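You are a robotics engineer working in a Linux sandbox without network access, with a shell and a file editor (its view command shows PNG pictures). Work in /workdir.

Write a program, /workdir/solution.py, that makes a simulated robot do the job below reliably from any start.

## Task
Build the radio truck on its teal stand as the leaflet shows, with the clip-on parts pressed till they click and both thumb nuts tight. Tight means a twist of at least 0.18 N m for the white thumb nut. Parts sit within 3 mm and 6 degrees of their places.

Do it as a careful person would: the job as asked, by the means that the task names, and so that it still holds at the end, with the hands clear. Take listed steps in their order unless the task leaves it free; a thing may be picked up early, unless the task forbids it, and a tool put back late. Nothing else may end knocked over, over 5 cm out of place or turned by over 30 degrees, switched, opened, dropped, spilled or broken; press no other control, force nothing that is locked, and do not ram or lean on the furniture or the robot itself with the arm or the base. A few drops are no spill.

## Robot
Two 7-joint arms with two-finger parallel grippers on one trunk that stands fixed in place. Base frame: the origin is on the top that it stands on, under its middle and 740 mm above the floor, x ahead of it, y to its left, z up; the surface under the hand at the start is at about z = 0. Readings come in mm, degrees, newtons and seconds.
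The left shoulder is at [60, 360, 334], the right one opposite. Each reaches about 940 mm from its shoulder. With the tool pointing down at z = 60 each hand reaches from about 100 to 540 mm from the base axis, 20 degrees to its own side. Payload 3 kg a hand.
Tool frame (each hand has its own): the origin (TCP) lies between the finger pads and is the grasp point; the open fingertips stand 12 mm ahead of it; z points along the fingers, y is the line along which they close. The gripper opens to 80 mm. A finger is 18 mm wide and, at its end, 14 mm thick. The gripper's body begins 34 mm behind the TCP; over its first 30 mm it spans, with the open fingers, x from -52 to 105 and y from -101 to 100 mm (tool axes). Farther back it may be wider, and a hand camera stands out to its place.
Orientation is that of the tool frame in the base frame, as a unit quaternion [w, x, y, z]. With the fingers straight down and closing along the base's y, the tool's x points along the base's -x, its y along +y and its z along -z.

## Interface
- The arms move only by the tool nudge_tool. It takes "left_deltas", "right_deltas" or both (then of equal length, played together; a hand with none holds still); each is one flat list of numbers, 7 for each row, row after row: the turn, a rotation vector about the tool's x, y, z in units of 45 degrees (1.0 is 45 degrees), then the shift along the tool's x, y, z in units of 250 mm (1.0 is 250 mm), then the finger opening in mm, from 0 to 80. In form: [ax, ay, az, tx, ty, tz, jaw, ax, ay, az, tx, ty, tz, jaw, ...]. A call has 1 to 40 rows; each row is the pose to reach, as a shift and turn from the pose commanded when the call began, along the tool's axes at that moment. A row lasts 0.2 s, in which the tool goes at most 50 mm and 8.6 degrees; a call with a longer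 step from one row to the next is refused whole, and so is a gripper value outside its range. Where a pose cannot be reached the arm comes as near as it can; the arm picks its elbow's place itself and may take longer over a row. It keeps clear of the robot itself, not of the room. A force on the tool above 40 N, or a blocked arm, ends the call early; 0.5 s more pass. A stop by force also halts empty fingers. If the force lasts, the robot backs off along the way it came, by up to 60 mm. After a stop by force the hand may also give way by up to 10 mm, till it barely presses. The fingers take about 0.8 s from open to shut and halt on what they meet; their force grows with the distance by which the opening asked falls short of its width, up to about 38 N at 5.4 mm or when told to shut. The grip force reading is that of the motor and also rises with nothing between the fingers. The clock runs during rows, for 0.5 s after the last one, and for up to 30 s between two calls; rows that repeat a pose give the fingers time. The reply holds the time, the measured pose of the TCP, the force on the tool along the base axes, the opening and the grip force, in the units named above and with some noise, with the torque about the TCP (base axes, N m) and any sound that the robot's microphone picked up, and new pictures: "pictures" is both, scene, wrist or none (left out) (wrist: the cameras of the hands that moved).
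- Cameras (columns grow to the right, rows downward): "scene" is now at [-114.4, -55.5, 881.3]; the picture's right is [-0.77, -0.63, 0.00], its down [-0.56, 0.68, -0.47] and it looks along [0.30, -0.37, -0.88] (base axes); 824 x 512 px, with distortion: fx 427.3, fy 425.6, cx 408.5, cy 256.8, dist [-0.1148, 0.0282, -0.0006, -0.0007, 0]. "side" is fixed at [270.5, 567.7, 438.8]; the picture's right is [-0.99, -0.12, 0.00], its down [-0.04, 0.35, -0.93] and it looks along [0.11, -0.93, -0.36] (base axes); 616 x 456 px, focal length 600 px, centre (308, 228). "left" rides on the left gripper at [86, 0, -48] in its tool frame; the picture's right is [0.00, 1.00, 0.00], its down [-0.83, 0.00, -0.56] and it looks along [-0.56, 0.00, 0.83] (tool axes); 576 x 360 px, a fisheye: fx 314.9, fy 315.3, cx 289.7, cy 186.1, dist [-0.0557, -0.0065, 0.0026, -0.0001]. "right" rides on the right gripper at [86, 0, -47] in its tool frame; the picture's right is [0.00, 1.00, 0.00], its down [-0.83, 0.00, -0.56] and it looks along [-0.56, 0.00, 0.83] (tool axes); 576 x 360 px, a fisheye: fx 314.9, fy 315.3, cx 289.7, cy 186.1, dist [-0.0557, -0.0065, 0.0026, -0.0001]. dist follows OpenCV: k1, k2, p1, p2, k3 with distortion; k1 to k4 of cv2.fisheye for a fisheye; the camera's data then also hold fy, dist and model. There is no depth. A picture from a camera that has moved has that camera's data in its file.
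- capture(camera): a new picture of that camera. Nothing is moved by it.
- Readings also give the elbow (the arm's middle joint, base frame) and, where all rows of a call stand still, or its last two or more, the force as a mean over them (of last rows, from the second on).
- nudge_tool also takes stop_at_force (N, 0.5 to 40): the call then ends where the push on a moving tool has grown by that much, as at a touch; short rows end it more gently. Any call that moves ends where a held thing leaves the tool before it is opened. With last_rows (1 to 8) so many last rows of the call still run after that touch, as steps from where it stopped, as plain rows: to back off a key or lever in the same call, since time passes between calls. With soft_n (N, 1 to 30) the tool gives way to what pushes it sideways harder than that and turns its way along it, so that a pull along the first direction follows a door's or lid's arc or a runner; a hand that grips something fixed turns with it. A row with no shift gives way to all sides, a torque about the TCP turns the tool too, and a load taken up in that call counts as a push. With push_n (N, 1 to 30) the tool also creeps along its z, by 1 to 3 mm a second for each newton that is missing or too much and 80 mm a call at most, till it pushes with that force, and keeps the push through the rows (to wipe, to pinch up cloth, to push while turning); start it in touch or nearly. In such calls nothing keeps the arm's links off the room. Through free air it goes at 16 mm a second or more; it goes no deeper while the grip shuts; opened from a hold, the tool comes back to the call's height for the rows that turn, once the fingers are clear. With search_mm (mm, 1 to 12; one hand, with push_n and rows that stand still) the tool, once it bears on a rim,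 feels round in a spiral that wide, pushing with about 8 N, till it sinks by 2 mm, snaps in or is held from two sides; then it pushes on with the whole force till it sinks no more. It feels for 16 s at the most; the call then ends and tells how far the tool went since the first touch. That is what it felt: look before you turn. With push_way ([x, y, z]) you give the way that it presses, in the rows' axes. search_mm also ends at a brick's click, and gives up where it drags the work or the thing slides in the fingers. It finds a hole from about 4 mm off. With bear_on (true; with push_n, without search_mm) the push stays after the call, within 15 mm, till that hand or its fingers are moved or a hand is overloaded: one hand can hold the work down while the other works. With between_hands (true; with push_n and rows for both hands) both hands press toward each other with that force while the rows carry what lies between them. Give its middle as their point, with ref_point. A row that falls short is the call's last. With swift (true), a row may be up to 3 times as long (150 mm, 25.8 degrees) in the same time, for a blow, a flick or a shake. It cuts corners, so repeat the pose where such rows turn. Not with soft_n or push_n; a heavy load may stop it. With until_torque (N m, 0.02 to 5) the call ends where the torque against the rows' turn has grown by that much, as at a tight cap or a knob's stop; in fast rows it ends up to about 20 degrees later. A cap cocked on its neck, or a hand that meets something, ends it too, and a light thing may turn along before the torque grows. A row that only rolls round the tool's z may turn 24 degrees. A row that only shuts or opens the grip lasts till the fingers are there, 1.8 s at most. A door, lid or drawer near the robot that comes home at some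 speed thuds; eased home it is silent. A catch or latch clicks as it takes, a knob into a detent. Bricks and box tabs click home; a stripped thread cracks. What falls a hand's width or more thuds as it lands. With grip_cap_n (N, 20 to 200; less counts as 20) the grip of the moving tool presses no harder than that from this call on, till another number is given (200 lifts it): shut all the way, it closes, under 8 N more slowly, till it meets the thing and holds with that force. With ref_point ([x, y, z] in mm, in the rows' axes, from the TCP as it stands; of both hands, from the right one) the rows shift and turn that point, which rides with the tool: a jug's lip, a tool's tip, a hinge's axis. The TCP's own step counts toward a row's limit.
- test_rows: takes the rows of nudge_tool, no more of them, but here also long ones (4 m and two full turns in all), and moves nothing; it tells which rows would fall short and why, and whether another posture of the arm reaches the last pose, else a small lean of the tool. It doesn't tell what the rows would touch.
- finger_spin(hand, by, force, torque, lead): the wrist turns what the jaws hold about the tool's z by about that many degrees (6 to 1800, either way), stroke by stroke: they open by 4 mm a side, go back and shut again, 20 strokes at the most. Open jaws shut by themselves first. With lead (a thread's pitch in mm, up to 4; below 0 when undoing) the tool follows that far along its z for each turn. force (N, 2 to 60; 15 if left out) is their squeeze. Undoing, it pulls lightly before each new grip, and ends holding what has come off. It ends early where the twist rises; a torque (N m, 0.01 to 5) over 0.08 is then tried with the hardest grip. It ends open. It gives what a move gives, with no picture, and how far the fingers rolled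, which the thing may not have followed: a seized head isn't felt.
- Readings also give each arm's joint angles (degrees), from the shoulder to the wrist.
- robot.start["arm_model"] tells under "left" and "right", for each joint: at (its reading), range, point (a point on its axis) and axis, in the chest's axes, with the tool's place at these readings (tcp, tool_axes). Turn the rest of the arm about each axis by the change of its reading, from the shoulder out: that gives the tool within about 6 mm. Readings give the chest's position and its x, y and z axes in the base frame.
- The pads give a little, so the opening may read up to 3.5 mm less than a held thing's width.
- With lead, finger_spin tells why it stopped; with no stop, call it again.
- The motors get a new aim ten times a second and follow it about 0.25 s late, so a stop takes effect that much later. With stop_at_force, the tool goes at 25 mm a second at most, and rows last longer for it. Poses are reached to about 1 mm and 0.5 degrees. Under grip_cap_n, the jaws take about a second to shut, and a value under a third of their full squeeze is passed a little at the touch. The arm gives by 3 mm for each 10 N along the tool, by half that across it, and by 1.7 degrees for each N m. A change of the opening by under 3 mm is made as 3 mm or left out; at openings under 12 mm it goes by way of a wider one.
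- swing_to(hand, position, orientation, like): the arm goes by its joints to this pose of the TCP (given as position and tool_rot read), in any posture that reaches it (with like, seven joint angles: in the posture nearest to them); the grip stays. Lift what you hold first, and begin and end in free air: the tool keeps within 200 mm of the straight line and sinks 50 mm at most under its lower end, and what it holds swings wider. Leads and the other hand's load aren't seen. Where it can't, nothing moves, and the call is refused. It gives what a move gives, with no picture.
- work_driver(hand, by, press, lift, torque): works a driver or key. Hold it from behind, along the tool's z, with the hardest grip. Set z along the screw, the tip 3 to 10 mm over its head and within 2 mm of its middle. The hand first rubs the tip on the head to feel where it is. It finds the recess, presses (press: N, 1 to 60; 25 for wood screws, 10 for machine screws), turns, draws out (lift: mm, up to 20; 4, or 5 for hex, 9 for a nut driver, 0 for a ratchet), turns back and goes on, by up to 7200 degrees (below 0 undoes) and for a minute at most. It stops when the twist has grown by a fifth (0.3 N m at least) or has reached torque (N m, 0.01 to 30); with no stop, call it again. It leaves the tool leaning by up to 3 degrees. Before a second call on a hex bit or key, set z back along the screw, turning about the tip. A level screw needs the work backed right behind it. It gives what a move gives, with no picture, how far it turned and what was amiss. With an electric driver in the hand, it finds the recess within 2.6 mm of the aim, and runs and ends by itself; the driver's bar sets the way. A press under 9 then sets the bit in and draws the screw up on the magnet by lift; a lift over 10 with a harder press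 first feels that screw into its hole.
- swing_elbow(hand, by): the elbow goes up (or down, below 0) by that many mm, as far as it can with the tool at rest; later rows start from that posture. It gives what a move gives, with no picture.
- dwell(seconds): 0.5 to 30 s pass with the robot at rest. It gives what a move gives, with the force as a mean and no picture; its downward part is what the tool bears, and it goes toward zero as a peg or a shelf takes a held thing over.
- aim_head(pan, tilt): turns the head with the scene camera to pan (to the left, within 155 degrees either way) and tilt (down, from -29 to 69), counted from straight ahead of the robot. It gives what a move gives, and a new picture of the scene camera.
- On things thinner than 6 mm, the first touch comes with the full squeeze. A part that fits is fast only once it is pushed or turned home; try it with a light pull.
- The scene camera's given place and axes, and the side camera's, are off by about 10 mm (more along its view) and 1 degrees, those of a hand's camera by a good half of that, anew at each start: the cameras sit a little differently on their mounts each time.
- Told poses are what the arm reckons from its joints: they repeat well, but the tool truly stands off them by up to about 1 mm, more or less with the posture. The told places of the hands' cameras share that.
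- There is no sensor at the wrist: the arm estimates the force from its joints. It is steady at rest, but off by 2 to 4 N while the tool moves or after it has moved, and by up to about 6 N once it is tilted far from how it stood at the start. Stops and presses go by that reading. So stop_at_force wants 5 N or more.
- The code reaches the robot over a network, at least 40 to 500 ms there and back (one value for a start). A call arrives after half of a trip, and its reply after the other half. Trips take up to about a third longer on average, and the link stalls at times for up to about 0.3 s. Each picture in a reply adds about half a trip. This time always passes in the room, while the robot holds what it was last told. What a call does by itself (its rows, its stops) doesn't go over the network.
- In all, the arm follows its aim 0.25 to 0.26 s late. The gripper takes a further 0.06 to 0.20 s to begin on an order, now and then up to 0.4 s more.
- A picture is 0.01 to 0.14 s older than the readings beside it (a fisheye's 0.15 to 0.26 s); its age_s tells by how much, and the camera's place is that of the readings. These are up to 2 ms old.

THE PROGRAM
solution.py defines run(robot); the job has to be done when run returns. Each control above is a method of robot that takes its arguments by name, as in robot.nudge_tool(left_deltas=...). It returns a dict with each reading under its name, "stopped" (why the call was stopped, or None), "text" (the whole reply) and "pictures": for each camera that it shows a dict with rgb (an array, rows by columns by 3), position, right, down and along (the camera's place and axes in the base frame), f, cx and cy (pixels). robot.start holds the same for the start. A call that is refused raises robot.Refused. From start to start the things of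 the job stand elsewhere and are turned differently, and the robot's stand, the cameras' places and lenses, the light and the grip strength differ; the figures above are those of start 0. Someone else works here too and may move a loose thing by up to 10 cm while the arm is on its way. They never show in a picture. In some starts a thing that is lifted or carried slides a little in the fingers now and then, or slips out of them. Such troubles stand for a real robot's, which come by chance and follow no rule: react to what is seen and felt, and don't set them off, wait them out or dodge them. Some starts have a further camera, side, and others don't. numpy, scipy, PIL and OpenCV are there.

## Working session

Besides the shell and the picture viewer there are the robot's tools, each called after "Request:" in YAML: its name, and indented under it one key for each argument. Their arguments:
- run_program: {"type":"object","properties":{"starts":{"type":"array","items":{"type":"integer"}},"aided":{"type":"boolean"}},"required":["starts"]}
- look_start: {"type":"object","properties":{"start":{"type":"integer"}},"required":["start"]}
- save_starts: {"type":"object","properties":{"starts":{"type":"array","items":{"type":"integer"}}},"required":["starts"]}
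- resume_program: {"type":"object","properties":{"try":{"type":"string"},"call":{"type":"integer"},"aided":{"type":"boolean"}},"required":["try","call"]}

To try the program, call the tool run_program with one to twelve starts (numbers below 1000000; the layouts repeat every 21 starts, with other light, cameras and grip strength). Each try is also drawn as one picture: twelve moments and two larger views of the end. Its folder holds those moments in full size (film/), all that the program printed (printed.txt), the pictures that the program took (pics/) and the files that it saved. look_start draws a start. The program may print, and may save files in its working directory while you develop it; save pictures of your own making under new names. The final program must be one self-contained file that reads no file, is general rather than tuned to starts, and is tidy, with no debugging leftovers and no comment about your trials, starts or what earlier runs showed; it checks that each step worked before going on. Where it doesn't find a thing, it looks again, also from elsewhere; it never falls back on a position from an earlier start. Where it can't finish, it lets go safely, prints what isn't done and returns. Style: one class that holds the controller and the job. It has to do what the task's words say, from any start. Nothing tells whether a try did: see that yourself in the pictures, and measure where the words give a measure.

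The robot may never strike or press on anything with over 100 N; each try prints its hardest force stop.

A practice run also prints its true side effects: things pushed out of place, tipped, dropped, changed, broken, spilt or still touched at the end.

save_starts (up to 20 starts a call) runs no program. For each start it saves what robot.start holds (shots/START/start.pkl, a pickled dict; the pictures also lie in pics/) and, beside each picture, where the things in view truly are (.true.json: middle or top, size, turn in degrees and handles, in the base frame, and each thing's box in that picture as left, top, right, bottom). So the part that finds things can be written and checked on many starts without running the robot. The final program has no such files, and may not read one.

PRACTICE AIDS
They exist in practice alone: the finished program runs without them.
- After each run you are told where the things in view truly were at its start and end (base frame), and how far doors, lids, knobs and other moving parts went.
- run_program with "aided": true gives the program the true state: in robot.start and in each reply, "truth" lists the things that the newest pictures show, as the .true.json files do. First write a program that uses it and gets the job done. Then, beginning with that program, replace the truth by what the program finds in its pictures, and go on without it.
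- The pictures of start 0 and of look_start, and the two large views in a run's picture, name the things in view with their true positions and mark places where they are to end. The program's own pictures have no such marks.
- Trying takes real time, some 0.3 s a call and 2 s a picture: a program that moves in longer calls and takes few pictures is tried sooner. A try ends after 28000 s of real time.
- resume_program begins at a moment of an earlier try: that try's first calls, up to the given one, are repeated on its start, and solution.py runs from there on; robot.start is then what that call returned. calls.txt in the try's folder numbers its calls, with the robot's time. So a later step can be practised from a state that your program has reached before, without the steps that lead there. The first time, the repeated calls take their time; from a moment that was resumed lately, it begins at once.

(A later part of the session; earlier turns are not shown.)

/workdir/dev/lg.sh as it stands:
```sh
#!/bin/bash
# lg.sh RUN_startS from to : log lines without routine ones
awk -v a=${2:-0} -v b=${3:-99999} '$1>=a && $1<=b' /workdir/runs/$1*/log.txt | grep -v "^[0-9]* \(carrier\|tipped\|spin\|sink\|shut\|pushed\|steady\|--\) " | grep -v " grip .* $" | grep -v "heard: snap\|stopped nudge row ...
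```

```bash
cd /workdir; cat src/70_handle.py src/75_seat.py
```

```text
    # ------------------------------------------------------------ taking and leaving parts

    def still_fits(self, part, plan, goal):
        """Whether the planned way down still serves if it leads to this goal."""
        change = max(np.divide(apart(plan.pick.goal, goal), (4, 12)))
        relief = make_relief(self.things(part), self.fixtures, goal[None, :2, 3], plan.pick.slant)
        return change < 1 or (change < 3 and np.isfinite(room_costs(relief, goal, plan.width, [(plan.gap, 1, 0)])[0]))

    def take(self, part, plan):
        """Looks at the part again, grips it as planned and lifts it. Tells whether it hangs in the hand."""
        arm, opening = plan.arm, plan.width + 2 * plan.gap
        part.frame = plan.start
        if not self.hover(arm, plan.pick):
            return False
        arm.jaw = opening
        for height, options in ((40, {}), (0, {"stop_at_force": 12})):
            if not self.check_place(part, [self.look(arm)]):
                return False
            goal = part.frame @ plan.hold
            if not self.still_fits(part, plan, goal):
                self.note("replan", apart(plan.pick.goal, goal))
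                return False
            if not self.glide(arm, shift(*height * arm.slant, height) @ goal, rest=2, **options):
                return self.shun(arm, plan.pick)
        width = self.set_jaw(arm, 0)
        miss = untwist(inv(goal) @ self.tool(arm))
        self.note("shut", width, plan.width, self.state[arm.name + "_grasp_force"], miss)
        if not -2 < plan.width - width < (24 if part.kind in AXLES else 4):
            self.set_jaw(arm, opening)
            part.views = []
            if width < 2:
                part.state = "lost"
                self.phantoms.append((part.kind, part.frame))
            else:
                self.check_place(part, self.look_closely(part))
            return self.shun(arm, plan.pick)
        part.grip, part.width = plan.hold @ twist(miss * [1, 0, 1, 0, 1, 0]), plan.width
        part.state, part.home, part.squeezed, arm.load = "held", False, width, part
        part.marks = imprint(self.look(arm), part.shape, arm.aim @ inv(part.grip), self.truck())
        plan.pick.goal = self.draw_out(arm) @ goal
        plan.start = plan.pick.goal @ inv(plan.hold)
        self.retreat(arm)
        return True

    def draw_out(self, arm):
        """If the part just gripped lies on the table under the truck, draws it out by the shortest way. Gives that shift."""
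        part, spot = arm.load, arm.aim[None, :2, 3]
        points = apply(inv(part.grip), thinned_points(part.shape.skin, 4))
        steps = np.array([shift(x, y, 2) for x in range(-72, 73, 6) for y in range(-72, 73, 6)])
        if apply(arm.aim, points)[:, 2].min() < 10:
            spots, finger = np.vstack([spot - part.shape.radius, spot + part.shape.radius]), FINGER + [0, part.width / 2, 0]
            under = headroom(make_relief(self.truck(), self.easel, spots), steps @ arm.aim, points, 3) < -1
            if under[len(steps) // 2]:
                points = np.vstack([points, finger, finger * [1, -1, 1]])
                hemmed = headroom(make_relief(self.things(), self.fixtures, spots), steps @ arm.aim, points, 3) < -1
                step = steps[np.argmin(norm(steps[:, :2, 3], axis=1) + 200 * under + 30 * hemmed)]
                self.note("draw out", step[:2, 3])
                self.glide(arm, shift(z=2) @ arm.aim)
                self.glide(arm, shift(*step[:2, 3]) @ arm.aim, pace=8, stop_at_force=12)
        return shift(*arm.aim[:2, 3] - spot[0])

    def let_go(self, arm, slack, state, frame):
        part, arm.load = arm.load, None
        part.frame, part.state, part.views = frame, state, []
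        for opening in np.r_[np.arange(self.state[arm.name + "_gripper_width"] + 6, part.width + 1, 4), part.width + 2 * slack]:
            self.set_jaw(arm, opening)
        if state == "fitted":
            self.step_clear(arm, part)
        self.retreat(arm)

    def step_clear(self, arm, part):
        """Slides the open fingers along the part just let go and opens them further, if that takes them away from
        what else is near; even a light rub would lift the truck with them."""
        lengths, widths, here = np.array([[0], [2], [-2], [4], [-4]]), arm.jaw + np.array([0, 6]), part.frame @ part.grip
        steps = np.array([[shift(*length * unit(np.cross(here[:3, 1], [0, 0, 1])))] * 2 for length in lengths])
        costs = abs(lengths) / 6 + [0, -0.2 if arm.jaw < min(part.width + 6, 74) else np.inf]
        for things, margins in ((self.things(part), (4, 3, 2, 1, 0)), (self.things(), (0,))):
            relief = make_relief(things, self.fixtures, here[None, :2, 3])
            costs = costs + room_costs(relief, steps @ here, widths, [(0, margin, -margin) for margin in margins])[0]
        step, wider = np.unravel_index(costs.argmin(), costs.shape)
        self.note("clear", lengths[step, 0], wider, costs.ravel())
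        if step:
            self.glide(arm, steps[step, 0] @ arm.aim, pace=2)
        if wider:
            self.set_jaw(arm, widths[1])

    def set_down(self, arm, goal, slack, frame, state="loose"):
        """Lowers the held part till it bears on the table, at the goal at the latest, and leaves it there."""
        self.glide(arm, shift(*25 * arm.slant, 25) @ goal, stop_at_force=20)
        self.glide(arm, shift(z=-0.5) @ goal, rest=2, stop_at_force=9)
        self.let_go(arm, slack, state, frame)

    def put_back(self, plan):
        """Returns the held part to where it was taken from or, if no way leads there, puts it down."""
        arm = plan.arm
        self.note("put back")
        if any(self.hover(arm, plan.pick) for _ in range(3)):
            return self.set_down(arm, plan.pick.goal, plan.gap, plan.start)
        return self.put_down(arm)

    def put_down(self, arm):
        """Leaves the held part on whatever lies under the hand."""
        frame, arm.top = arm.aim @ inv(arm.load.grip), arm.aim[2, 3]
        self.glide(arm, shift(z=-apply(frame, arm.load.shape.corners)[:, 2].min()) @ arm.aim, pace=10, stop_at_force=8)
        self.let_go(arm, 4, "lost", arm.aim @ inv(arm.load.grip))

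    def carry(self, plan):
        """Brings the held part over its planned place and gives a picture from there; puts it back if that fails or it has slid far."""
        arm, part = plan.arm, plan.arm.load
        if self.hover(arm, plan.place):
            view = self.check_grip(arm)
            distance, angle = apart(part.grip, plan.hold)
            if distance < 8 and angle < 12 and (part.kind in AXLES or abs(view.opening - part.squeezed) < 2.5):
                return view
        self.shun(arm, plan.pick)
        return self.put_back(plan)

    def drag(self, part, plan):
        """Pinches the part or rests on it, and draws it along the table. It may turn or lag, so it then counts as lost."""
        arm = plan.arm
        if self.hover(arm, plan) and self.check_place(part, [self.look(arm)]) and self.reach_down(plan, plan.goal):
            self.sink(arm, shift(z=0 if plan.pinches else -4) @ plan.goal)
            start = shift(*give(arm.aim, 0 if plan.pinches else 5)) @ arm.aim
            arm.jaw = 0 if plan.pinches else arm.jaw
            self.glide(arm, start, rest=1)
            self.note("drag", part.kind, plan.step[:2, 3], self.force(arm))
            self.glide(arm, plan.step @ start, pace=5, stop_at_force=20)
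            self.note("dragged", arm.aim[:3, 3] - start[:3, 3], self.force(arm))
            part.frame, part.state = shift(*(arm.aim - start)[:2, 3]) @ part.frame, "lost"
            if plan.pinches:
                self.set_jaw(arm, plan.opening)
        self.retreat(arm)

    def move(self, part, plan):
        """Sets the part down elsewhere. One that was turned over may have toppled, so it then counts as lost."""
        if self.take(part, plan) and self.carry(plan):
            turned = plan.rest[2, :3] @ plan.start[2, :3] < 0.9
            self.set_down(plan.arm, plan.target @ part.grip, plan.slack, plan.rest, "lost" if turned else "loose")

    # ------------------------------------------------------------ pressing

    def plan_touch(self, arm, place, frames, neighbour=PARK, shunned=None):
        """How the arm best brings its shut fingers down to one of the tool frames, given in the place's frame; or None.

        If a point is shunned, the hand leaves room round it for the other one."""
        frames = place @ frames
        relief = make_relief(self.things(), self.fixtures, frames[:, :2, 3])
        costs = room_costs(relief, shift(z=3) @ frames, 0, TOUCHING)[0]
        if shunned is not None:
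            points = PALM @ frames[:, :3, :3].transpose(0, 2, 1) + frames[:, None, :3, 3]
            wrists = frames[:, :3, 3] - 207 * frames[:, :3, 2]
            costs += (np.maximum(0, 90 - norm(points[..., :2] - shunned[:2], axis=2).min(1))
                      + np.maximum(0, 175 - norm(wrists[:, :2] - shunned[:2], axis=1)) / 3) / 30
        plan = self.approach(arm, frames, costs, neighbour=neighbour)
        if plan:
            plan.arm, plan.frame, plan.opening = arm, inv(place) @ plan.goal, 0
        return plan

    def far_post(self, part):
        return -90 * np.sign(part.seat[0, 3]), 0, 65.2

    def plan_steadying(self, part, arm, posture):
        """How the other hand holds the far end of the chassis down while the arm stands in this posture."""
        return self.plan_touch(self.other(arm), part.carrier.frame, touch_frames(self.far_post(part), 3), posture)

    def reach_down(self, plan, goal):
        """Brings the hovering hand's fingertips just over the spot that they are to press."""
        self.set_jaw(plan.arm, plan.opening)
        return (self.glide(plan.arm, shift(z=12) @ goal) and self.glide(plan.arm, shift(z=2) @ goal, rest=2, stop_at_force=12)
                or self.shun(plan.arm, plan))

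    def steady(self, part, arm):
        """Rests the other hand on the far post if pressing the part would tip the chassis.

        Gives the (arm, frame) pairs that are to push along with the arm, or None if the other hand can't get there."""
        if part.kind not in OUTBOARD:
            return []
        plan = self.plan_steadying(part, arm, self.joints(arm))
        self.note("steady", plan and plan.cost)
        goal = plan and shift(*plan.arm.offset) @ plan.goal
        return [(plan.arm, goal)] if plan and self.hover_beside(plan.arm, plan) and self.reach_down(plan, goal) else None

    def push(self, hands, level):
        """Pushes each (arm, frame) down in stages till a click, and eases off. Tells whether the first sank to the level.

        It pushes no harder on a part that stays above the level, or that gives way."""
        clicks = self.clicks()
        for first, last, rows in ((2, 8, 3), (10, 17, 4), (19, 23, 3), (25, 29, 3)):
            forces = np.r_[np.linspace(first, last, rows), last, last]
            reply = self.play([(arm, [shift(*give(goal, force)) @ goal for force in forces]) for arm, goal in hands], stop_at_force=32)
            self.note("pushed", *[x for arm, goal in hands for x in (self.tool(arm)[:3, 3] - goal[:3, 3], self.force(arm)[2])])
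            height, borne = self.tool(hands[0][0])[2, 3], max(self.state[arm.name + "_contact_force"][2] for arm, _ in hands)
            firm = hands[0][1][2, 3] - height < 2.2 + last / 12
            if reply["stopped"] or self.clicks() > clicks or borne > 27 or not firm or (height > level and last > 8):
                break
        self.play([(arm, list(between(arm.aim, shift(z=0.5) @ goal, (0.3, 0.6, 1, 1)))) for arm, goal in hands])
        return firm and height < level

    def peck(self, arm, goal, helpers):
        """Lifts the held part off the studs and winds it lightly down toward the goal. Gives how far above that it bears."""
        shares = np.r_[np.arange(1, 15) / 14, 1, 1]
        heights = np.r_[7, 7, 7, 7, 4.7 - 4.5 * shares]
        circles = np.r_[np.zeros(4), 0.8 * (1 - shares ** 2) * np.exp(16j * shares)]
        frames = [shift(step.real, step.imag, height) @ goal for step, height in zip(circles, heights)]
        frames[:2] = [shift(z=goal[2, 3] + 7 - arm.aim[2, 3]) @ arm.aim] * 2
        along = [(helper, [shift(z=0.35 * (min(height, 5) - 3)) @ rest for height in heights]) for helper, rest in helpers]
        self.play([(arm, frames)] + along, stop_at_force=22)
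        return self.tool(arm)[2, 3] - goal[2, 3]

    def feel_for_studs(self, arm, seat, helpers, top):
        """Pecks round the seat with the held part till it sinks well below the top height at which it has borne.

        Gives the tool's frame there, and whether it sank."""
        part, clicks, deepest = arm.load, self.clicks(), (np.inf, None)
        goals = [shift(*place) @ seat @ turn("z", angle) @ part.grip for place in peck_places() for angle in TWISTS.get(part.kind, (0,))]
        while goals:
            goal = goals.pop(0)
            height = self.peck(arm, goal, helpers)
            top, deepest = max(top, height), min(deepest, (height, goal), key=lambda pair: pair[0])
            if height < top - 1.4 or self.clicks() > clicks:
                break
            if deepest[0] < top - 1.4:
                goals, deepest = [deepest[1]] + goals, (np.inf, None)
        self.note("pecks", "at", untwist(inv(seat) @ self.tool(arm) @ inv(part.grip))[[0, 1, 5]])
        return shift(*self.tool(arm)[:3, 3] - goal[:3, 3]) @ goal, height < top - 1.4

    def clip(self, part, arm, seat, again):
        """Sets the held part on its studs and presses it on. Tells whether it may be let go; None if it can't be pressed at all.

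        The first time, the expected height of the studs is trusted; again, only what is felt."""
        clicks, helpers, sunk = self.clicks(), self.steady(part, arm), None
        if helpers is not None or part.kind not in TOPPLING:
            rest, sunk = self.feel_for_studs(arm, seat, helpers or [], -np.inf if again else STUD)
            if helpers is not None and self.clicks() == clicks:
                sunk = self.push([(arm, rest)] + helpers, np.inf if sunk else (seat @ part.grip)[2, 3] + 1.6)
        self.park(self.other(arm))
        part.home = self.clicks() > clicks
        return part.home or (sunk and part.kind not in TOPPLING)

    def plan_thumbing(self, part):
        plans = []
        for arm in self.arms:
            post = apply(part.carrier.frame, self.far_post(part)) if part.kind in OUTBOARD else None
            plan = self.plan_touch(arm, part.frame, touch_frames(*PRESSES[part.kind]), shunned=post)
            if plan and post is not None:
                helper = self.plan_steadying(part, arm, plan.posture)
                plan.cost += helper.cost if helper else np.inf
            plans += [plan] if plan and np.isfinite(plan.cost) else []
        return min(plans, key=lambda plan: plan.cost, default=None)

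    def thumb(self, part):
        """Presses a part that rests on its seat home with the fingertips; if it does not click, it is to be taken off again."""
        plan, clicks = self.plan_thumbing(part), self.clicks()
        if plan and self.hover(plan.arm, plan):
            self.note("thumb", part.kind, plan.arm.name, plan.cost, untwist(plan.frame @ inv(DOWN)))
            seat = self.sight(part, plan.arm, [self.look(plan.arm)])
            if seat is None:
                return
            goal = seat @ plan.frame
            helpers = self.steady(part, plan.arm) if self.reach_down(plan, goal) else None
            if helpers is not None:
                self.push([(plan.arm, goal)] + helpers, goal[2, 3] + 2.5)
            self.park(self.other(plan.arm))
            self.retreat(plan.arm)
        part.home = self.clicks() > clicks
        if not part.home:
            part.state = "loose"

    # ------------------------------------------------------------ seating parts

    def preview(self, part, plan):
        """Pictures of the seat taken with the empty hand from where it will bring the part, which would hide it."""
        arm, views = plan.arm, []
        if part.kind in HIDING and self.hover(arm, plan.place):
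            arm.jaw = plan.width + 2 * plan.slack
            for height in (60, 30, 15):
                self.glide(arm, shift(z=height + ENTRIES.get(part.kind, 4)) @ plan.place.goal)
                views.append(self.look(arm))
        return views

    def align(self, arm, heights, views):
        """Brings the held part down over its seat in stages, looking at both. Gives the seat as it was seen, or None."""
        part = arm.load
        for stage, height in enumerate(heights):
            views += [self.check_grip(arm)] if stage else []
            seat, options = self.sight(part, arm, views), {"stop_at_force": 10} if height < 20 else {}
            if seat is None or not self.glide(arm, shift(z=height) @ seat @ part.grip, rest=2, **options):
                return None
        return seat

    def sink(self, arm, goal, force=6):
        """Lets the held part gently down to the goal. Gives how far from that it came to rest."""
        self.glide(arm, goal, pace=3, rest=2, stop_at_force=force)
        self.note("sink", self.tool(arm)[:3, 3] - goal[:3, 3], self.force(arm))
        return self.tool(arm)[:3, 3] - goal[:3, 3]

    def lower(self, arm, seat, height):
        """Lets the held part down to this height over its seat, circling where it catches. Tells whether it got there."""
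        part, held = arm.load, seat @ arm.load.grip
        for entry, radii in [(ENTRIES[part.kind], (1.5, 2.8, 0))] + [(LEDGE, (1, 1.7, 0))] * (part.kind == "body"):
            level = max(height, entry - 5)
            for radius in radii:
                x, y, caught = self.sink(arm, shift(z=level) @ held)
                held = shift(*0.7 * np.clip((x, y), -2, 2)) @ held
                if caught < (2.6 if level < 3 else 1.5) and not (level > 3 and self.tipped(part, seat, self.look(arm))):
                    break
                if not radius:
                    return False
                rim = shift(z=max(entry, level + caught) - 1.3)
                self.play([(arm, [rim @ step @ held for step in spiral(radius)])], stop_at_force=15)
        return level == height or any(self.sink(arm, shift(z=height) @ held, force)[2] < most for force, most in ((6, 1.5), (9, 3.5)))

    def tighten(self, arm, part, seat):
        """Spins the nut, which is between the fingers on its thread, down till it is tight."""
        arm.load, part.frame, part.state, turns = None, self.seat_frame(part), "fitted", 0
        rise = arm.aim[2, 3] - (seat @ part.grip)[2, 3]
        for torque in (0.25, 0.25, 0.25, 0.25, 0.2):
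            reply = self.call("finger_spin", hand=arm.name, by=720, force=20, torque=torque, lead=PITCH)
            arm.aim, arm.jaw = self.tool(arm), self.state[arm.name + "_gripper_width"]
            turns += reply.get("fingers rolled", 0) / 360
            self.note("spin", turns, untwist(inv(seat) @ arm.aim)[:3])
            if reply["stopped"]:
                part.home = "twist" in reply["stopped"]
                break
            centre = apply(seat, part.grip[:3, 3]) + [0, 0, max(0, rise - turns * PITCH)]
            self.glide(arm, shift(*centre - arm.aim[:3, 3]) @ arm.aim, rest=2)
        self.set_jaw(arm, part.width + 14)
        self.retreat(arm)

    def retighten(self, part):
        """Takes hold of a nut that is on its post but not yet tight, and spins it on."""
        plan = self.plan_fitting(part)
        if plan and self.hover(plan.arm, plan.place):
            seat, part.grip = self.sight(part, plan.arm, [self.look(plan.arm)]), inv(part.frame) @ plan.place.goal
            self.set_jaw(plan.arm, plan.width + 14)
            if seat is not None and self.glide(plan.arm, shift(z=1.5) @ seat @ part.grip, rest=2, stop_at_force=10):
                self.tighten(plan.arm, part, seat)
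                self.inspect(part, [self.look(plan.arm)])

    def deliver(self, part, plan, views):
        """Carries the held part to its place, seats it, presses or screws it home if it can, and lets go."""
        arm, entry, view = plan.arm, ENTRIES.get(part.kind, 4), self.carry(plan)
        if not view:
            return None
        views.append(view)
        part.grip = part.shape.symmetries[plan.place.index] @ part.grip
        for again in (False, True, True):
            seat = self.align(arm, (entry + 25, entry + 7, entry + 3)[2 * again:], views)
            if seat is None:
                break
            if part.kind in CLIPPED:
                seated = self.clip(part, arm, seat, again)
                if seated is None:
                    break
            else:
                seated = self.lower(arm, seat, THREAD if part.kind == "nut" else 2 if part.kind in AXLES else 0)
            if seated:
                if part.kind == "nut":
                    self.tighten(arm, part, seat)
                else:
                    self.let_go(arm, plan.slack, "fitted", self.seat_frame(part))
                return (part.home and part.kind in CLIPPED) or self.inspect(part, [self.look(arm)])
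            self.glide(arm, shift(z=entry + 7) @ seat @ part.grip, pace=6)
            views.append(self.check_grip(arm, knocked=True))
        self.shun(arm, plan.place)
        return self.put_back(plan)
```

```bash
cd /workdir; cat src/80_job.py; W=170 dev/lg.sh 071_start80 200 275; echo; W=170 dev/lg.sh 071_start43 422 505
```

```text
    # ------------------------------------------------------------ the job

    def shift_aside(self, part, better_than=np.inf, shunned=None):
        """Moves the part to a better spot, or else one that blocks it, or else drags it. Tells whether anything was tried."""
        plan, action = self.plan_shift(part, shunned), self.move
        if plan is None and better_than == np.inf:
            other = not shunned and self.blocker(part)
            if other and self.shift_aside(other, shunned=part):
                return True
            plan, action = self.plan_drag(part), self.drag
        elif plan and plan.after > better_than:
            return False
        if plan:
            self.note("shift", part.kind, plan.arm.name, plan.cost, *((plan.after, plan.rest[:2, 3]) if action == self.move else ()))
            self.attempt(action, part, plan)
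        return bool(plan)

    def ready(self, part):
        """Shifts parts till this one can go straight to its seat, and gives the plan for that, or None."""
        for _ in range(6):
            if part.state != "loose":
                break
            plan = self.plan_fitting(part)
            if (plan and plan.cost < 2.6) or not self.shift_aside(part, plan.cost - 0.8 if plan else np.inf):
                return plan
        return None

    def clear_site(self):
        """Moves away the parts that the truck would cover or hem in."""
        for part in sorted(self.parts[1:], key=lambda each: each.state == "loose" and -apply(each.frame, each.shape.corners)[:, 2].max()):
            for _ in range(4):
                if part.state != "loose" or self.truck_distance(part) > 110:
                    break
                plan = self.plan_fitting(part) if self.truck_distance(part) > (70 if part.kind == "aerial" else 12) else None
                if plan and plan.cost < 3:
                    break
                before = part.frame
                if not self.shift_aside(part, plan.cost - 0.8 if plan else np.inf) or (plan and apart(before, part.frame)[0] > 30):
                    break

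    def choose_twin(self, part):
        """Of two like parts that are still to be fitted, makes the handier one the part."""
        twin = next((each for each in self.parts[part.step + 1:] if each.kind == part.kind), None)
        if twin and twin.state == part.state == "loose":
            costs = []
            for _ in range(2):
                costs.append(sum(plan.cost if plan else 6 for plan in map(self.plan_fitting, (part, twin))))
                if len(costs) == 1 or costs[1] > costs[0]:
                    part.frame, part.views, twin.frame, twin.views = twin.frame, twin.views, part.frame, part.views

    def attempt(self, action, *arguments):
        """Carries an action out, and then looks for the parts that have slipped or gone missing on the way."""
        known = [part for part in self.parts if part.state != "lost"]
        try:
            action(*arguments)
        except InterruptedError as slip:
            print(slip)
        for part in known:
            if part.state == "lost":
                self.seek(part)

    def advance(self, part):
        """Does what is next for a part that is not yet home."""
        if part.state == "lost":
            return self.seek(part)
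        if part.state == "fitted":
            return self.retighten(part) if part.kind == "nut" else self.thumb(part)
        self.choose_twin(part)
        plan = self.ready(part)
        if plan:
            self.note("==", part.kind, plan.arm.name, plan.cost, untwist(plan.hold @ inv(DOWN)).round().astype(int).tolist(),
                      plan.gap, plan.slack, [int(np.degrees(np.arccos(-way.goal[2, 2]))) for way in (plan.pick, plan.place)])
            views, before = self.preview(part, plan), self.parts[:part.step]
            for each in before if part.kind == "body" and views and self.truck_distance(part) > 0 else ():
                if each.kind in AXLES + ("battery",):
                    self.inspect(each, views)
            if all(each.home for each in before) and self.take(part, plan):
                self.deliver(part, plan, views)
        elif part.state == "loose":
            self.note("no plan", part.kind, part.frame[:3, 3], part.frame[2, :3])
            views = self.look_closely(part)
            self.check_place(part, views)
            self.review(views)

    def assemble(self):
        """Fits the parts in the leaflet's order, till all are home or one has failed too often."""
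        for part in iter(lambda: next((each for each in self.parts if not each.home), None), None):
            part.tries += 3 if part.state == "lost" else 1
            if part.tries > 12:
                break
            self.attempt(self.advance, part)
            if self.suspect:
                self.attempt(self.check_truck)
            for each in self.parts:
                if each.state == "riding" and each.carrier.home:
                    each.state, each.frame = "fitted", self.seat_frame(each)

    def prepare(self):
        """Finds the parts and clears the site. Tells whether there is a stand to build on."""
        if not self.find_stand():
            return False
        self.take_stock()
        for part in self.parts:
            if part.state == "lost":
                self.seek(part)
        self.clear_site()
        return True

    def build(self):
        try:
            if self.prepare():
                self.assemble()
        except Exception as error:
            print(f"The work had to stop: {error!r}")
            self.note("CRASH", __import__("traceback").format_exc()[-1500:])
        self.finish()

    def finish(self):
        """Puts down what is still held, takes the hands clear and says what is not done."""
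        for arm in self.arms:
            if arm.load:
                self.attempt(self.put_down, arm)
            self.park(arm)
        missing = [kind for step, (kind, _, _) in enumerate(STEPS) if step >= len(self.parts) or not self.parts[step].home]
        print("Not fitted: " + ", ".join(missing) if missing else "The truck is built.")


def run(robot):
    TruckBuilder(robot).build()
219   short left [325.5 19.6 65.1] [0.9 -1.2 3.7] 0.89 [59 15 -6 150 8 15 -44] []
219 put back
227 == chassis left 1.02 [20 0 14 0 0 0] 8.00 4.00 [0 0]
245   stopped nudge row 3 (left hand): the force on the tool passed its limit at 40 N (the readings are  [-1.7 -1.0 -0.3]
260 clear 0 0 [-3.6 inf -3.3 inf -3.2 inf -3.3 inf -2.9 inf]
263 == motor left 1.51 [8 3 20 0 0 0] 8.00 2.00 [0 0]

422 == bumper left 1.11 [-13 0 16 -25 0 178] 8.00 4.00 [15 15]
448 pecks [0.53] at [0.1 -0.2 -0.2]
456 clear 0 0 [-3.8 inf -3.5 inf -3.5 inf -3.1 inf -3.1 inf]
458 == bull bar right 2.70 [16 0 6 0 56 0] 8.00 4.00 [33 56]
463 replan [11.59 0.85]
463 == bull bar right 3.05 [18 0 7 0 56 0] 8.00 4.00 [33 56]
465 replan [21.79 179.41]
465 shift bull bar right 1.10 2.64 [126.16 126.56]
468 replan [28.30 178.27]
468 == bull bar right 2.73 [18 0 7 0 56 0] 8.00 4.00 [33 56]
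471 replan [8.49 2.40]
471 == bull bar right 3.22 [16 0 5 0 64 0] 8.00 4.00 [25 64]
475 place bull bar 0.46 [0.1 -0.9 -0.1 -0.2 -0.1 0.0] 4
494 pecks [6.49] at [-0.3 -0.0 -0.0]
499 clear 0 0 [-0.7 inf -0.4 inf -0.4 inf -0.1 inf -0.1 inf]
501 == body left 0.81 [-10 0 17 0 0 0] 8.00 4.00 [0 0]
```

```bash
cd /workdir; awk '$1>=205 && $1<=250' runs/071_start80/log.txt | cut -c1-260; grep -n "" runs/071_start80/calls.txt | sed -n '214,222p;232,248p' | cut -c1-330; cat runs/071_start80/printed.txt | tail -5 | cut -c1-300
```

```text
207 place chassis 0.66 [0.2 -0.2 -0.5 -0.2 -0.1 0.1] 6
209 place chassis 0.66 [-0.0 0.1 -0.0 0.0 -0.0 0.0] 7
211 shut 51.80 51.80 42.60 [0.5 0.6 0.1 0.0 -0.0 0.2]
216 carrier [-0.4 -0.8 0.0 -0.1 -0.3 -0.3] 0.59 1147
218 carrier [-0.4 -0.8 0.0 -0.1 -0.3 -0.3] 0.59 1147
219   short left [325.5 19.6 65.1] [0.9 -1.2 3.7] 0.89 [59 15 -6 150 8 15 -44] []
219 put back
227 -- chassis 2 374s
227 == chassis left 1.02 [20 0 14 0 0 0] 8.00 4.00 [0 0]
238 place chassis 0.71 [0.9 0.3 0.1 -0.0 -0.1 -0.0] 1
240 place chassis 0.72 [-0.1 0.2 -0.1 0.0 0.0 -0.1] 2
242 shut 51.80 51.80 42.80 [0.1 0.8 -0.0 0.1 0.2 -0.1]
245   stopped nudge row 3 (left hand): the force on the tool passed its limit at 40 N (the readings are  [-1.7 -1.0 -0.3]
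249 carrier [-0.2 -0.6 -0.4 -0.1 -0.1 -0.3] 0.63 1043
214:214 495.3 s nudge_tool
215:215 498.0 s nudge_tool
216:216 499.2 s nudge_tool
217:217 502.1 s nudge_tool
218:218 503.3 s nudge_tool
219:219 506.5 s nudge_tool
220:220 508.0 s nudge_tool
221:221 509.3 s nudge_tool
222:222 512.1 s nudge_tool
232:232 535.7 s nudge_tool
233:233 537.1 s nudge_tool
234:234 538.4 s nudge_tool
235:235 540.0 s nudge_tool
236:236 541.3 s nudge_tool
237:237 544.1 s nudge_tool
238:238 545.5 s nudge_tool
239:239 548.1 s nudge_tool
240:240 549.4 s nudge_tool
241:241 552.9 s nudge_tool
242:242 554.6 s nudge_tool
243:243 555.9 s nudge_tool
244:244 557.5 s nudge_tool
245:245 558.8 s nudge_tool
246:246 560.3 s nudge_tool
247:247 562.0 s nudge_tool
248:248 564.6 s nudge_tool
The truck is built.
calls 958 1464 s cpu 228 MB 552
```

```bash
cd /workdir; cat src/55_find.py; cat dev/multi.py
```

```text
    # ------------------------------------------------------------ keeping track of the parts

    def open_table(self, chart, border):
        points = np.dstack([chart.grid, np.full(chart.seen.shape, 5)])
        free = depths(self.easel, points.reshape(-1, 3)).min(1).reshape(chart.seen.shape) > 0
        return free & (points[..., 1] > self.wall - 10) & (points[..., 1] < border)

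    def listed(self, places, kind, frame):
        """Whether this place of a part is among the (kind, frame) pairs."""
        shape = self.kit[kind]
        return any(each == kind and norm(apply(place - frame, shape.middle)) < 4
                   and min(apart(place, turned)[1] for turned in frame @ shape.symmetries) < 15 for each, place in places)

    def doubt(self, kind, frame, earlier):
        """How much speaks against a find: it reaches into the leaflet, has been looked for there in vain, has another side up
        than before, or the earlier pictures show it there already although no such part lay there."""
        shape = self.kit[kind]
        middle = apply(frame, shape.middle)
        if (depths(self.easel, apply(frame, shape.skin[::3])).min(1) < -4).mean() > 0.15:
            return 1
        if self.listed(self.phantoms, kind, frame):
            return 0.5
        ups = [part.frame[2, :3] for part in self.parts if part.kind == kind and part.state == "lost" and part.frame is not None]
        turned = 0.12 * all(((frame @ shape.symmetries)[:, 2, :3] @ up).max() < 0.9 for up in ups) - 0.04 if ups else 0
        if any(each is shape and norm(apply(place, shape.middle) - middle) < 25 for each, place in self.first_places):
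            return turned
        return turned + max(0, support(best_views(earlier, middle, 4), shape, frame, self.first_places)[0] - 0.12) * 2

    def assign(self, chart, views, border, tumbled, earlier=()):
        """Gives the lost parts the places at which the chart shows them."""
        kinds, allowed = [part.kind for part in self.parts if part.state == "lost"], self.open_table(chart, border)
        for kind, frame, merit in find_parts(chart, views, self.kit, kinds, self.things(), allowed, tumbled,
                                             lambda kind, frame: self.doubt(kind, frame, earlier)):
            part = next(part for part in self.parts if part.kind == kind and part.state == "lost")
            if tumbled or merit < 0.8:
                self.note("found", kind, merit, apply(frame, part.shape.middle), frame[2, :3])
            part.frame, part.state = frame, "loose"
            part.views = best_views(views, apply(frame, part.shape.middle), 5)
        self.sort_axles()

    def sort_axles(self):
        """Swaps the axles' places if the gear is seen on the one taken for the plain one."""
        geared, plain = axles = [part for part in self.parts if part.kind in AXLES]
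        if geared.state == plain.state == "loose":
            frames = [right_way(axle.views, geared.shape, axle.frame, self.things(axle)) for axle in axles]
            gears = [mark_support(axle.views, geared.shape, frame, self.things(axle)) for axle, frame in zip(axles, frames)]
            self.note("gears", gears)
            if gears[1] > gears[0] + 0.2:
                plain.frame, geared.frame = frames
                plain.views, geared.views = geared.views, plain.views

    def take_stock(self):
        """Finds the wall, the leaflets and the parts."""
        views = self.look_round()
        x, y = self.stand.frame[:2, 3]
        chart = make_map(views, (-30, y - 620), (x + 340, y + 470))
        self.set_room(find_wall(chart, y - 450) or self.wall, find_easels(chart, x + 150) or [(x + 170, -1500, 1500)], self.border)
        for step, (kind, carrier, place) in enumerate(STEPS):
            carrier = next(part for part in self.parts + [self.stand] if part.kind == carrier)
            self.parts.append(Record(kind=kind, shape=self.kit[kind], carrier=carrier, seat=shift(*place), step=step,
                                     state="lost", home=False, frame=None, tries=0, vouched=False))
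        self.assign(chart, views, self.border - 15, False)
        self.first_views, self.first_places = views, self.things()

    def seek(self, part):
        """Looks for a lost part round where it was last seen, then all over the table. Tells whether it was found."""
        if part.frame is not None and part.carrier.state == "fitted" and apart(part.frame, self.seat_frame(part))[0] < 90:
            self.inspect(part, [])
        x, y = self.stand.frame[:2, 3]
        whole = np.array([-30, self.wall - 60]), np.array([x + 340, self.border + 220])
        areas = [(*whole, 340), (*whole, 260)]
        if part.frame is not None:
            middle = apply(part.frame, part.shape.middle)[:2]
            areas.insert(0, (middle - 125 - part.shape.radius, middle + 125 + part.shape.radius, 250))
        for low, high, distance in areas:
            if part.state != "lost":
                break
            cells, views = self.table_cells(low, high), []
            wanted = np.full(len(cells), 3.5)
            for arm in self.by_reach((low + high) / 2):
                if np.maximum(wanted, 0).sum() > 0.3 * len(cells):
                    views += self.survey(arm, cells, wanted, distance)
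            self.review(views)
            self.assign(make_map(views, low, high, self.truck()), views, self.border + 220, True,
                        self.first_views if distance != 260 and part.frame is not None else ())
            self.note("seek", part.kind, len(views), [each.kind for each in self.parts if each.state == "lost"])
        if part.state == "lost":
            self.phantoms = [(kind, frame) for kind, frame in self.phantoms if kind != part.kind]
        return part.state != "lost"

    def review(self, views):
        """Counts those loose parts as lost that the pictures should show and do not."""
        for part in self.parts:
            near = part.state == "loose" and best_views(views, apply(part.frame, part.shape.middle), 4)
            if near and support(near, part.shape, part.frame, self.things(part))[1] > 60:
                merit = merit_of(near, part.shape, settle(near, part.shape, part.frame, self.things(part)), self.things(part))
                if merit < 0.5:
                    self.note("review", part.kind, merit)
                if merit < 0.28:
                    part.state = "lost"

    def check_place(self, part, views):
        """Refits a loose part to new pictures. Tells whether it still lies about where it was thought to; else it is lost.

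        A single picture has to show it well if it was just put there, and counts for nothing against a place found twice."""
        others, single = self.things(part), len(views) == 1
        least = (0.5 if single and not part.views else 0.4) - 0.1 * bool(part.shape.gleam)
        if support(views, part.shape, part.frame, others)[1] < 15:
            return True
        frame = pin_down(views, part.shape, part.frame, others, 6, 0.04)
        merit = merit_of(views, part.shape, frame, others)
        if merit_of(part.views, part.shape, frame, others) > merit_of(part.views, part.shape, part.frame, others) - 0.25:
            views = part.views[-6:] + views
            frame = pin_down(views, part.shape, frame, others, 1.5, 0.02)
        self.note("place", part.kind, merit, untwist(inv(part.frame) @ frame), len(views))
        if merit < least and not (single and self.listed(self.missed, part.kind, part.frame)):
            part.state = "lost"
            (self.missed if single else self.phantoms).append((part.kind, part.frame))
            return False
        frame = right_way(views, part.shape, frame, others, part.frame[2, :3])
        part.frame, part.views = min(frame @ part.shape.symmetries, key=lambda each: apart(each, part.frame)[1]), views
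        return True

    def check_grip(self, arm, knocked=False):
        """Takes a picture, and follows the held part if it has slid in the fingers, by its weight or by a knock."""
        part, view = arm.load, self.look(arm)
        slide = track(view, part.marks, 30 if knocked else 5, self.truck())
        if not np.allclose(slide, np.eye(4)):
            self.note("SLID", untwist(slide)[[0, 2, 4]])
        part.grip = part.grip @ inv(slide)
        part.marks = imprint(view, part.shape, view.tool @ inv(part.grip), self.truck())
        view.blockers.append((part.shape, view.tool @ inv(part.grip)))
        return view

    def locate(self, part, views):
        """The frame of the part's carrier as the pictures show it and all that is clipped to it, and how sure that is."""
        carrier = part.carrier
        group = [carrier] + [each for each in self.parts if each.home and each.carrier is carrier and each.kind in CLIPPED]
        members = [(each.shape, each.seat if each is not carrier else np.eye(4)) for each in group]
        frame, sure = pin_group(views, members, shift(*np.mean([view.offset for view in views], 0)) @ carrier.frame, self.things(*group))
        self.note("carrier", untwist(inv(carrier.frame) @ frame), sure, support(views, carrier.shape, frame, self.things(carrier))[1])
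        return frame, sure

    def sight(self, part, arm, views):
        """The seat to aim at: its place from the pictures, its height as known. None if the truck seems to be gone.

        Also follows the truck's play on the stand's pins, and the arm's own offset."""
        carrier, (frame, sure) = part.carrier, self.locate(part, views)
        if sure > 0.3:
            arm.offset = (arm.offset + (frame - carrier.frame)[:3, 3] * [1, 1, 0]) / 2
        if sure > 0.3 and carrier.kind in ("chassis", "body"):
            turning = self.stand.frame @ turn("z", 0.3 * untwist(inv(carrier.frame) @ frame)[5]) @ inv(self.stand.frame)
            for each in self.parts:
                each.frame = turning @ each.frame if each.state == "fitted" else each.frame
        share, count = support(views, carrier.shape, frame, self.things(carrier))
        if max(share, sure) < 0.17 and count > 200 and part.step and not part.vouched:
            self.suspect = part
            return None
        return shift(z=self.seat_frame(part)[2, 3] - (frame @ part.seat)[2, 3]) @ frame @ part.seat

    def check_truck(self):
        """Looks whether the truck still stands as it should. If not, its chassis is to be fitted again, with what is clipped to it."""
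        chassis, part, self.suspect = self.parts[0], self.suspect, None
        self.inspect(chassis, [])
        part.vouched = chassis.home
        for each in self.parts[1:] if not chassis.home else ():
            if each.state == "fitted":
                each.home = each.home and each.kind in CLIPPED
                each.state = "riding" if each.home else "lost"

    def tipped(self, part, seat, view):
        """Whether the picture shows the truck tipped over the stand's edge toward the held part's seat."""
        correction, scores = seat @ inv(self.seat_frame(part)), []
        view.blockers.append((part.shape, view.tool @ inv(part.grip)))
        angles = np.array([angle for angle in np.arange(-7.5, 8, 0.5) if angle * part.seat[0, 3] >= 0])
        for angle in angles:
            edge = self.stand.frame @ shift(42 * np.sign(angle), 0, 33)
            truck = [(shape, correction @ edge @ turn("y", angle) @ inv(edge) @ frame) for shape, frame in self.truck()]
            scores.append(sum(np.prod(support([view], *member, truck[:index] + truck[index + 1:], 0.4))
                              for index, member in enumerate(truck)))
        self.note("tipped", np.round(scores[::2]).astype(int).tolist())
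        return np.max(scores, where=abs(angles) > 1.7, initial=0) > 1.2 * np.max(scores, where=abs(angles) < 1.2, initial=0) + 10

    def inspect(self, part, views):
        """Makes sure that a part is on its seat, from more sides if these pictures leave doubt.

        If it is not, it counts as loose where it is seen, or as lost."""
        others, slack = self.things(part), 8 if part.kind == "nut" else 5.5 if part.kind in CLIPPED else 3.5
        for closely in (False, True):
            views = self.look_closely(part) if closely else views
            if not views:
                continue
            seat = self.locate(part, views)[0] @ part.seat
            frame, merit = find_near(views, part.shape, seat, others)
            play = np.clip(untwist(inv(seat) @ frame), -1.5, 1.5) * [1, 1, 0, 0, 0, 1]
            out = depths(part.shape, apply(inv(seat @ twist(play)) @ frame, part.shape.corners)).min(1).max()
            self.note("inspect", part.kind, out, merit, untwist(inv(seat) @ frame))
            if out < slack and merit > (0.3 if closely else 0.4):
                part.frame, part.state = self.seat_frame(part), "fitted"
                part.home = part.home or part.kind not in CLIPPED + ("nut",)
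                return
            part.frame, part.state, part.views = frame, "loose" if merit > 0.45 else "lost", views
        part.home = False
"multi.py RUN:n:kind[:r] ... -> m1.png (overlay tiles)"
import sys,subprocess,cv2,numpy as np
from wrap import *
from sv import sheet
SH={}; V={}; ims=[]; S=int(__import__('os').environ.get('S',330)); cols=int(__import__('os').environ.get('C',5))
for a in sys.argv[1:]:
    run,ns,kind,*rest=a.split(':'); r=int(rest[0]) if rest else 80; vs=V.get(run) or V.setdefault(run,views_of(run))
    for n in map(int,ns.split(',')):
        v=dress(min(vs,key=lambda v:abs(v.n-n))); im=np.clip(255*(v.rgb[...,::-1]/np.percentile(v.rgb,99))**0.75,0,255).astype(np.uint8)
        th=[(SH.get(k) or SH.setdefault(k,make_shape(SOLIDS[k])),T,st,k) for k,T,st in v.things]
        c=np.array([288,180.]); z=S/2/r
        m=sorted([(st!='held',norm(T[:3,3]-v.tool[:3,3]),i) for i,(s,T,st,k) in enumerate(th) if k==kind.replace('_',' ')])
        if m: s,T=th[m[0][2]][:2]; c=project(v,apply(T,s.middle))
        M=np.array([[z,0,0],[0,z,0.]]); M[:,2]=z*(r-c); im=cv2.warpAffine(im,M,(S,S),flags=cv2.INTER_CUBIC if z>1 else cv2.INTER_AREA)
        for s,T,st,k in th if len(rest)<2 else []:
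            if norm(T[:3,3]-v.tool[:3,3])>330: continue
            pts=seen_edges(v,s,T,[(a,b) for a,b,_,_ in th if b is not T and norm(b[:3,3]-T[:3,3])<150],250)[0]
            for p in project(v,pts)@M[:,:2].T+M[:,2]: cv2.circle(im,(int(round(p[0])),int(round(p[1]))),int(z>1.5),(0,255,0) if st=='held' else (255,0,255),-1)
        cv2.putText(im,run.split('start')[-1]+':'+str(v.n),(3,14),0,0.5,(0,255,255),1); ims.append(im)
sheet(ims,min(cols,len(ims)),'/workdir/m1.png')
```

```bash
cd /workdir/dev; S=400 C=4 ../py multi.py 071_start80:212,216,218,238,243,249,251:chassis:200 | cut -c1-200 | head; cat t_tr.py; ../py t_tr.py 071_start80 chassis 200 262 | cut -c1-200 | head -30; grep -n "ENTRIES\s*=" -A2 ../src/*.py
```

```text
from wrap import *
import sys
run,name=sys.argv[1:3]; last=None
for v in views_of(run):
    for t in v.truth:
        if name in t.get('name',''):
            s=str({k:x for k,x in t.items() if k not in('box','name','size')})
            if s!=last and v.n>=int(sys.argv[3]) and v.n<=int(sys.argv[4]): print(v.n,s[:200])
            last=s
216 {'centre': [326.0, -6.0, 151.0], 'yaw': -90.0, 'tilt': 13, 'foot_top_z': [92.0, 210.0]}
218 {'centre': [326.0, -5.0, 93.0], 'yaw': -90.0, 'tilt': 13, 'foot_top_z': [35.0, 152.0]}
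230 {'centre': [201.0, -205.0, 33.0], 'yaw': -106.0, 'tilt': 0, 'foot_top_z': [0.0, 65.0]}
249 {'centre': [324.0, -1.0, 156.0], 'yaw': -90.0, 'tilt': 4, 'foot_top_z': [115.0, 198.0]}
251 {'centre': [323.0, -1.0, 99.0], 'yaw': -90.0, 'tilt': 4, 'foot_top_z': [57.0, 141.0]}
253 {'centre': [323.0, -1.0, 81.0], 'yaw': -90.0, 'tilt': 4, 'foot_top_z': [39.0, 122.0]}
../src/20_parts.py:187:ENTRIES = {"chassis": 7, "battery": 6, "geared axle": 12, "plain axle": 12, "body": 37, "spare wheel": 28, "nut": 11}
../src/20_parts.py-188-# How far above its seat the body meets the front post a second time, at the hole in its hood.
../src/20_parts.py-189-LEDGE = 28
```

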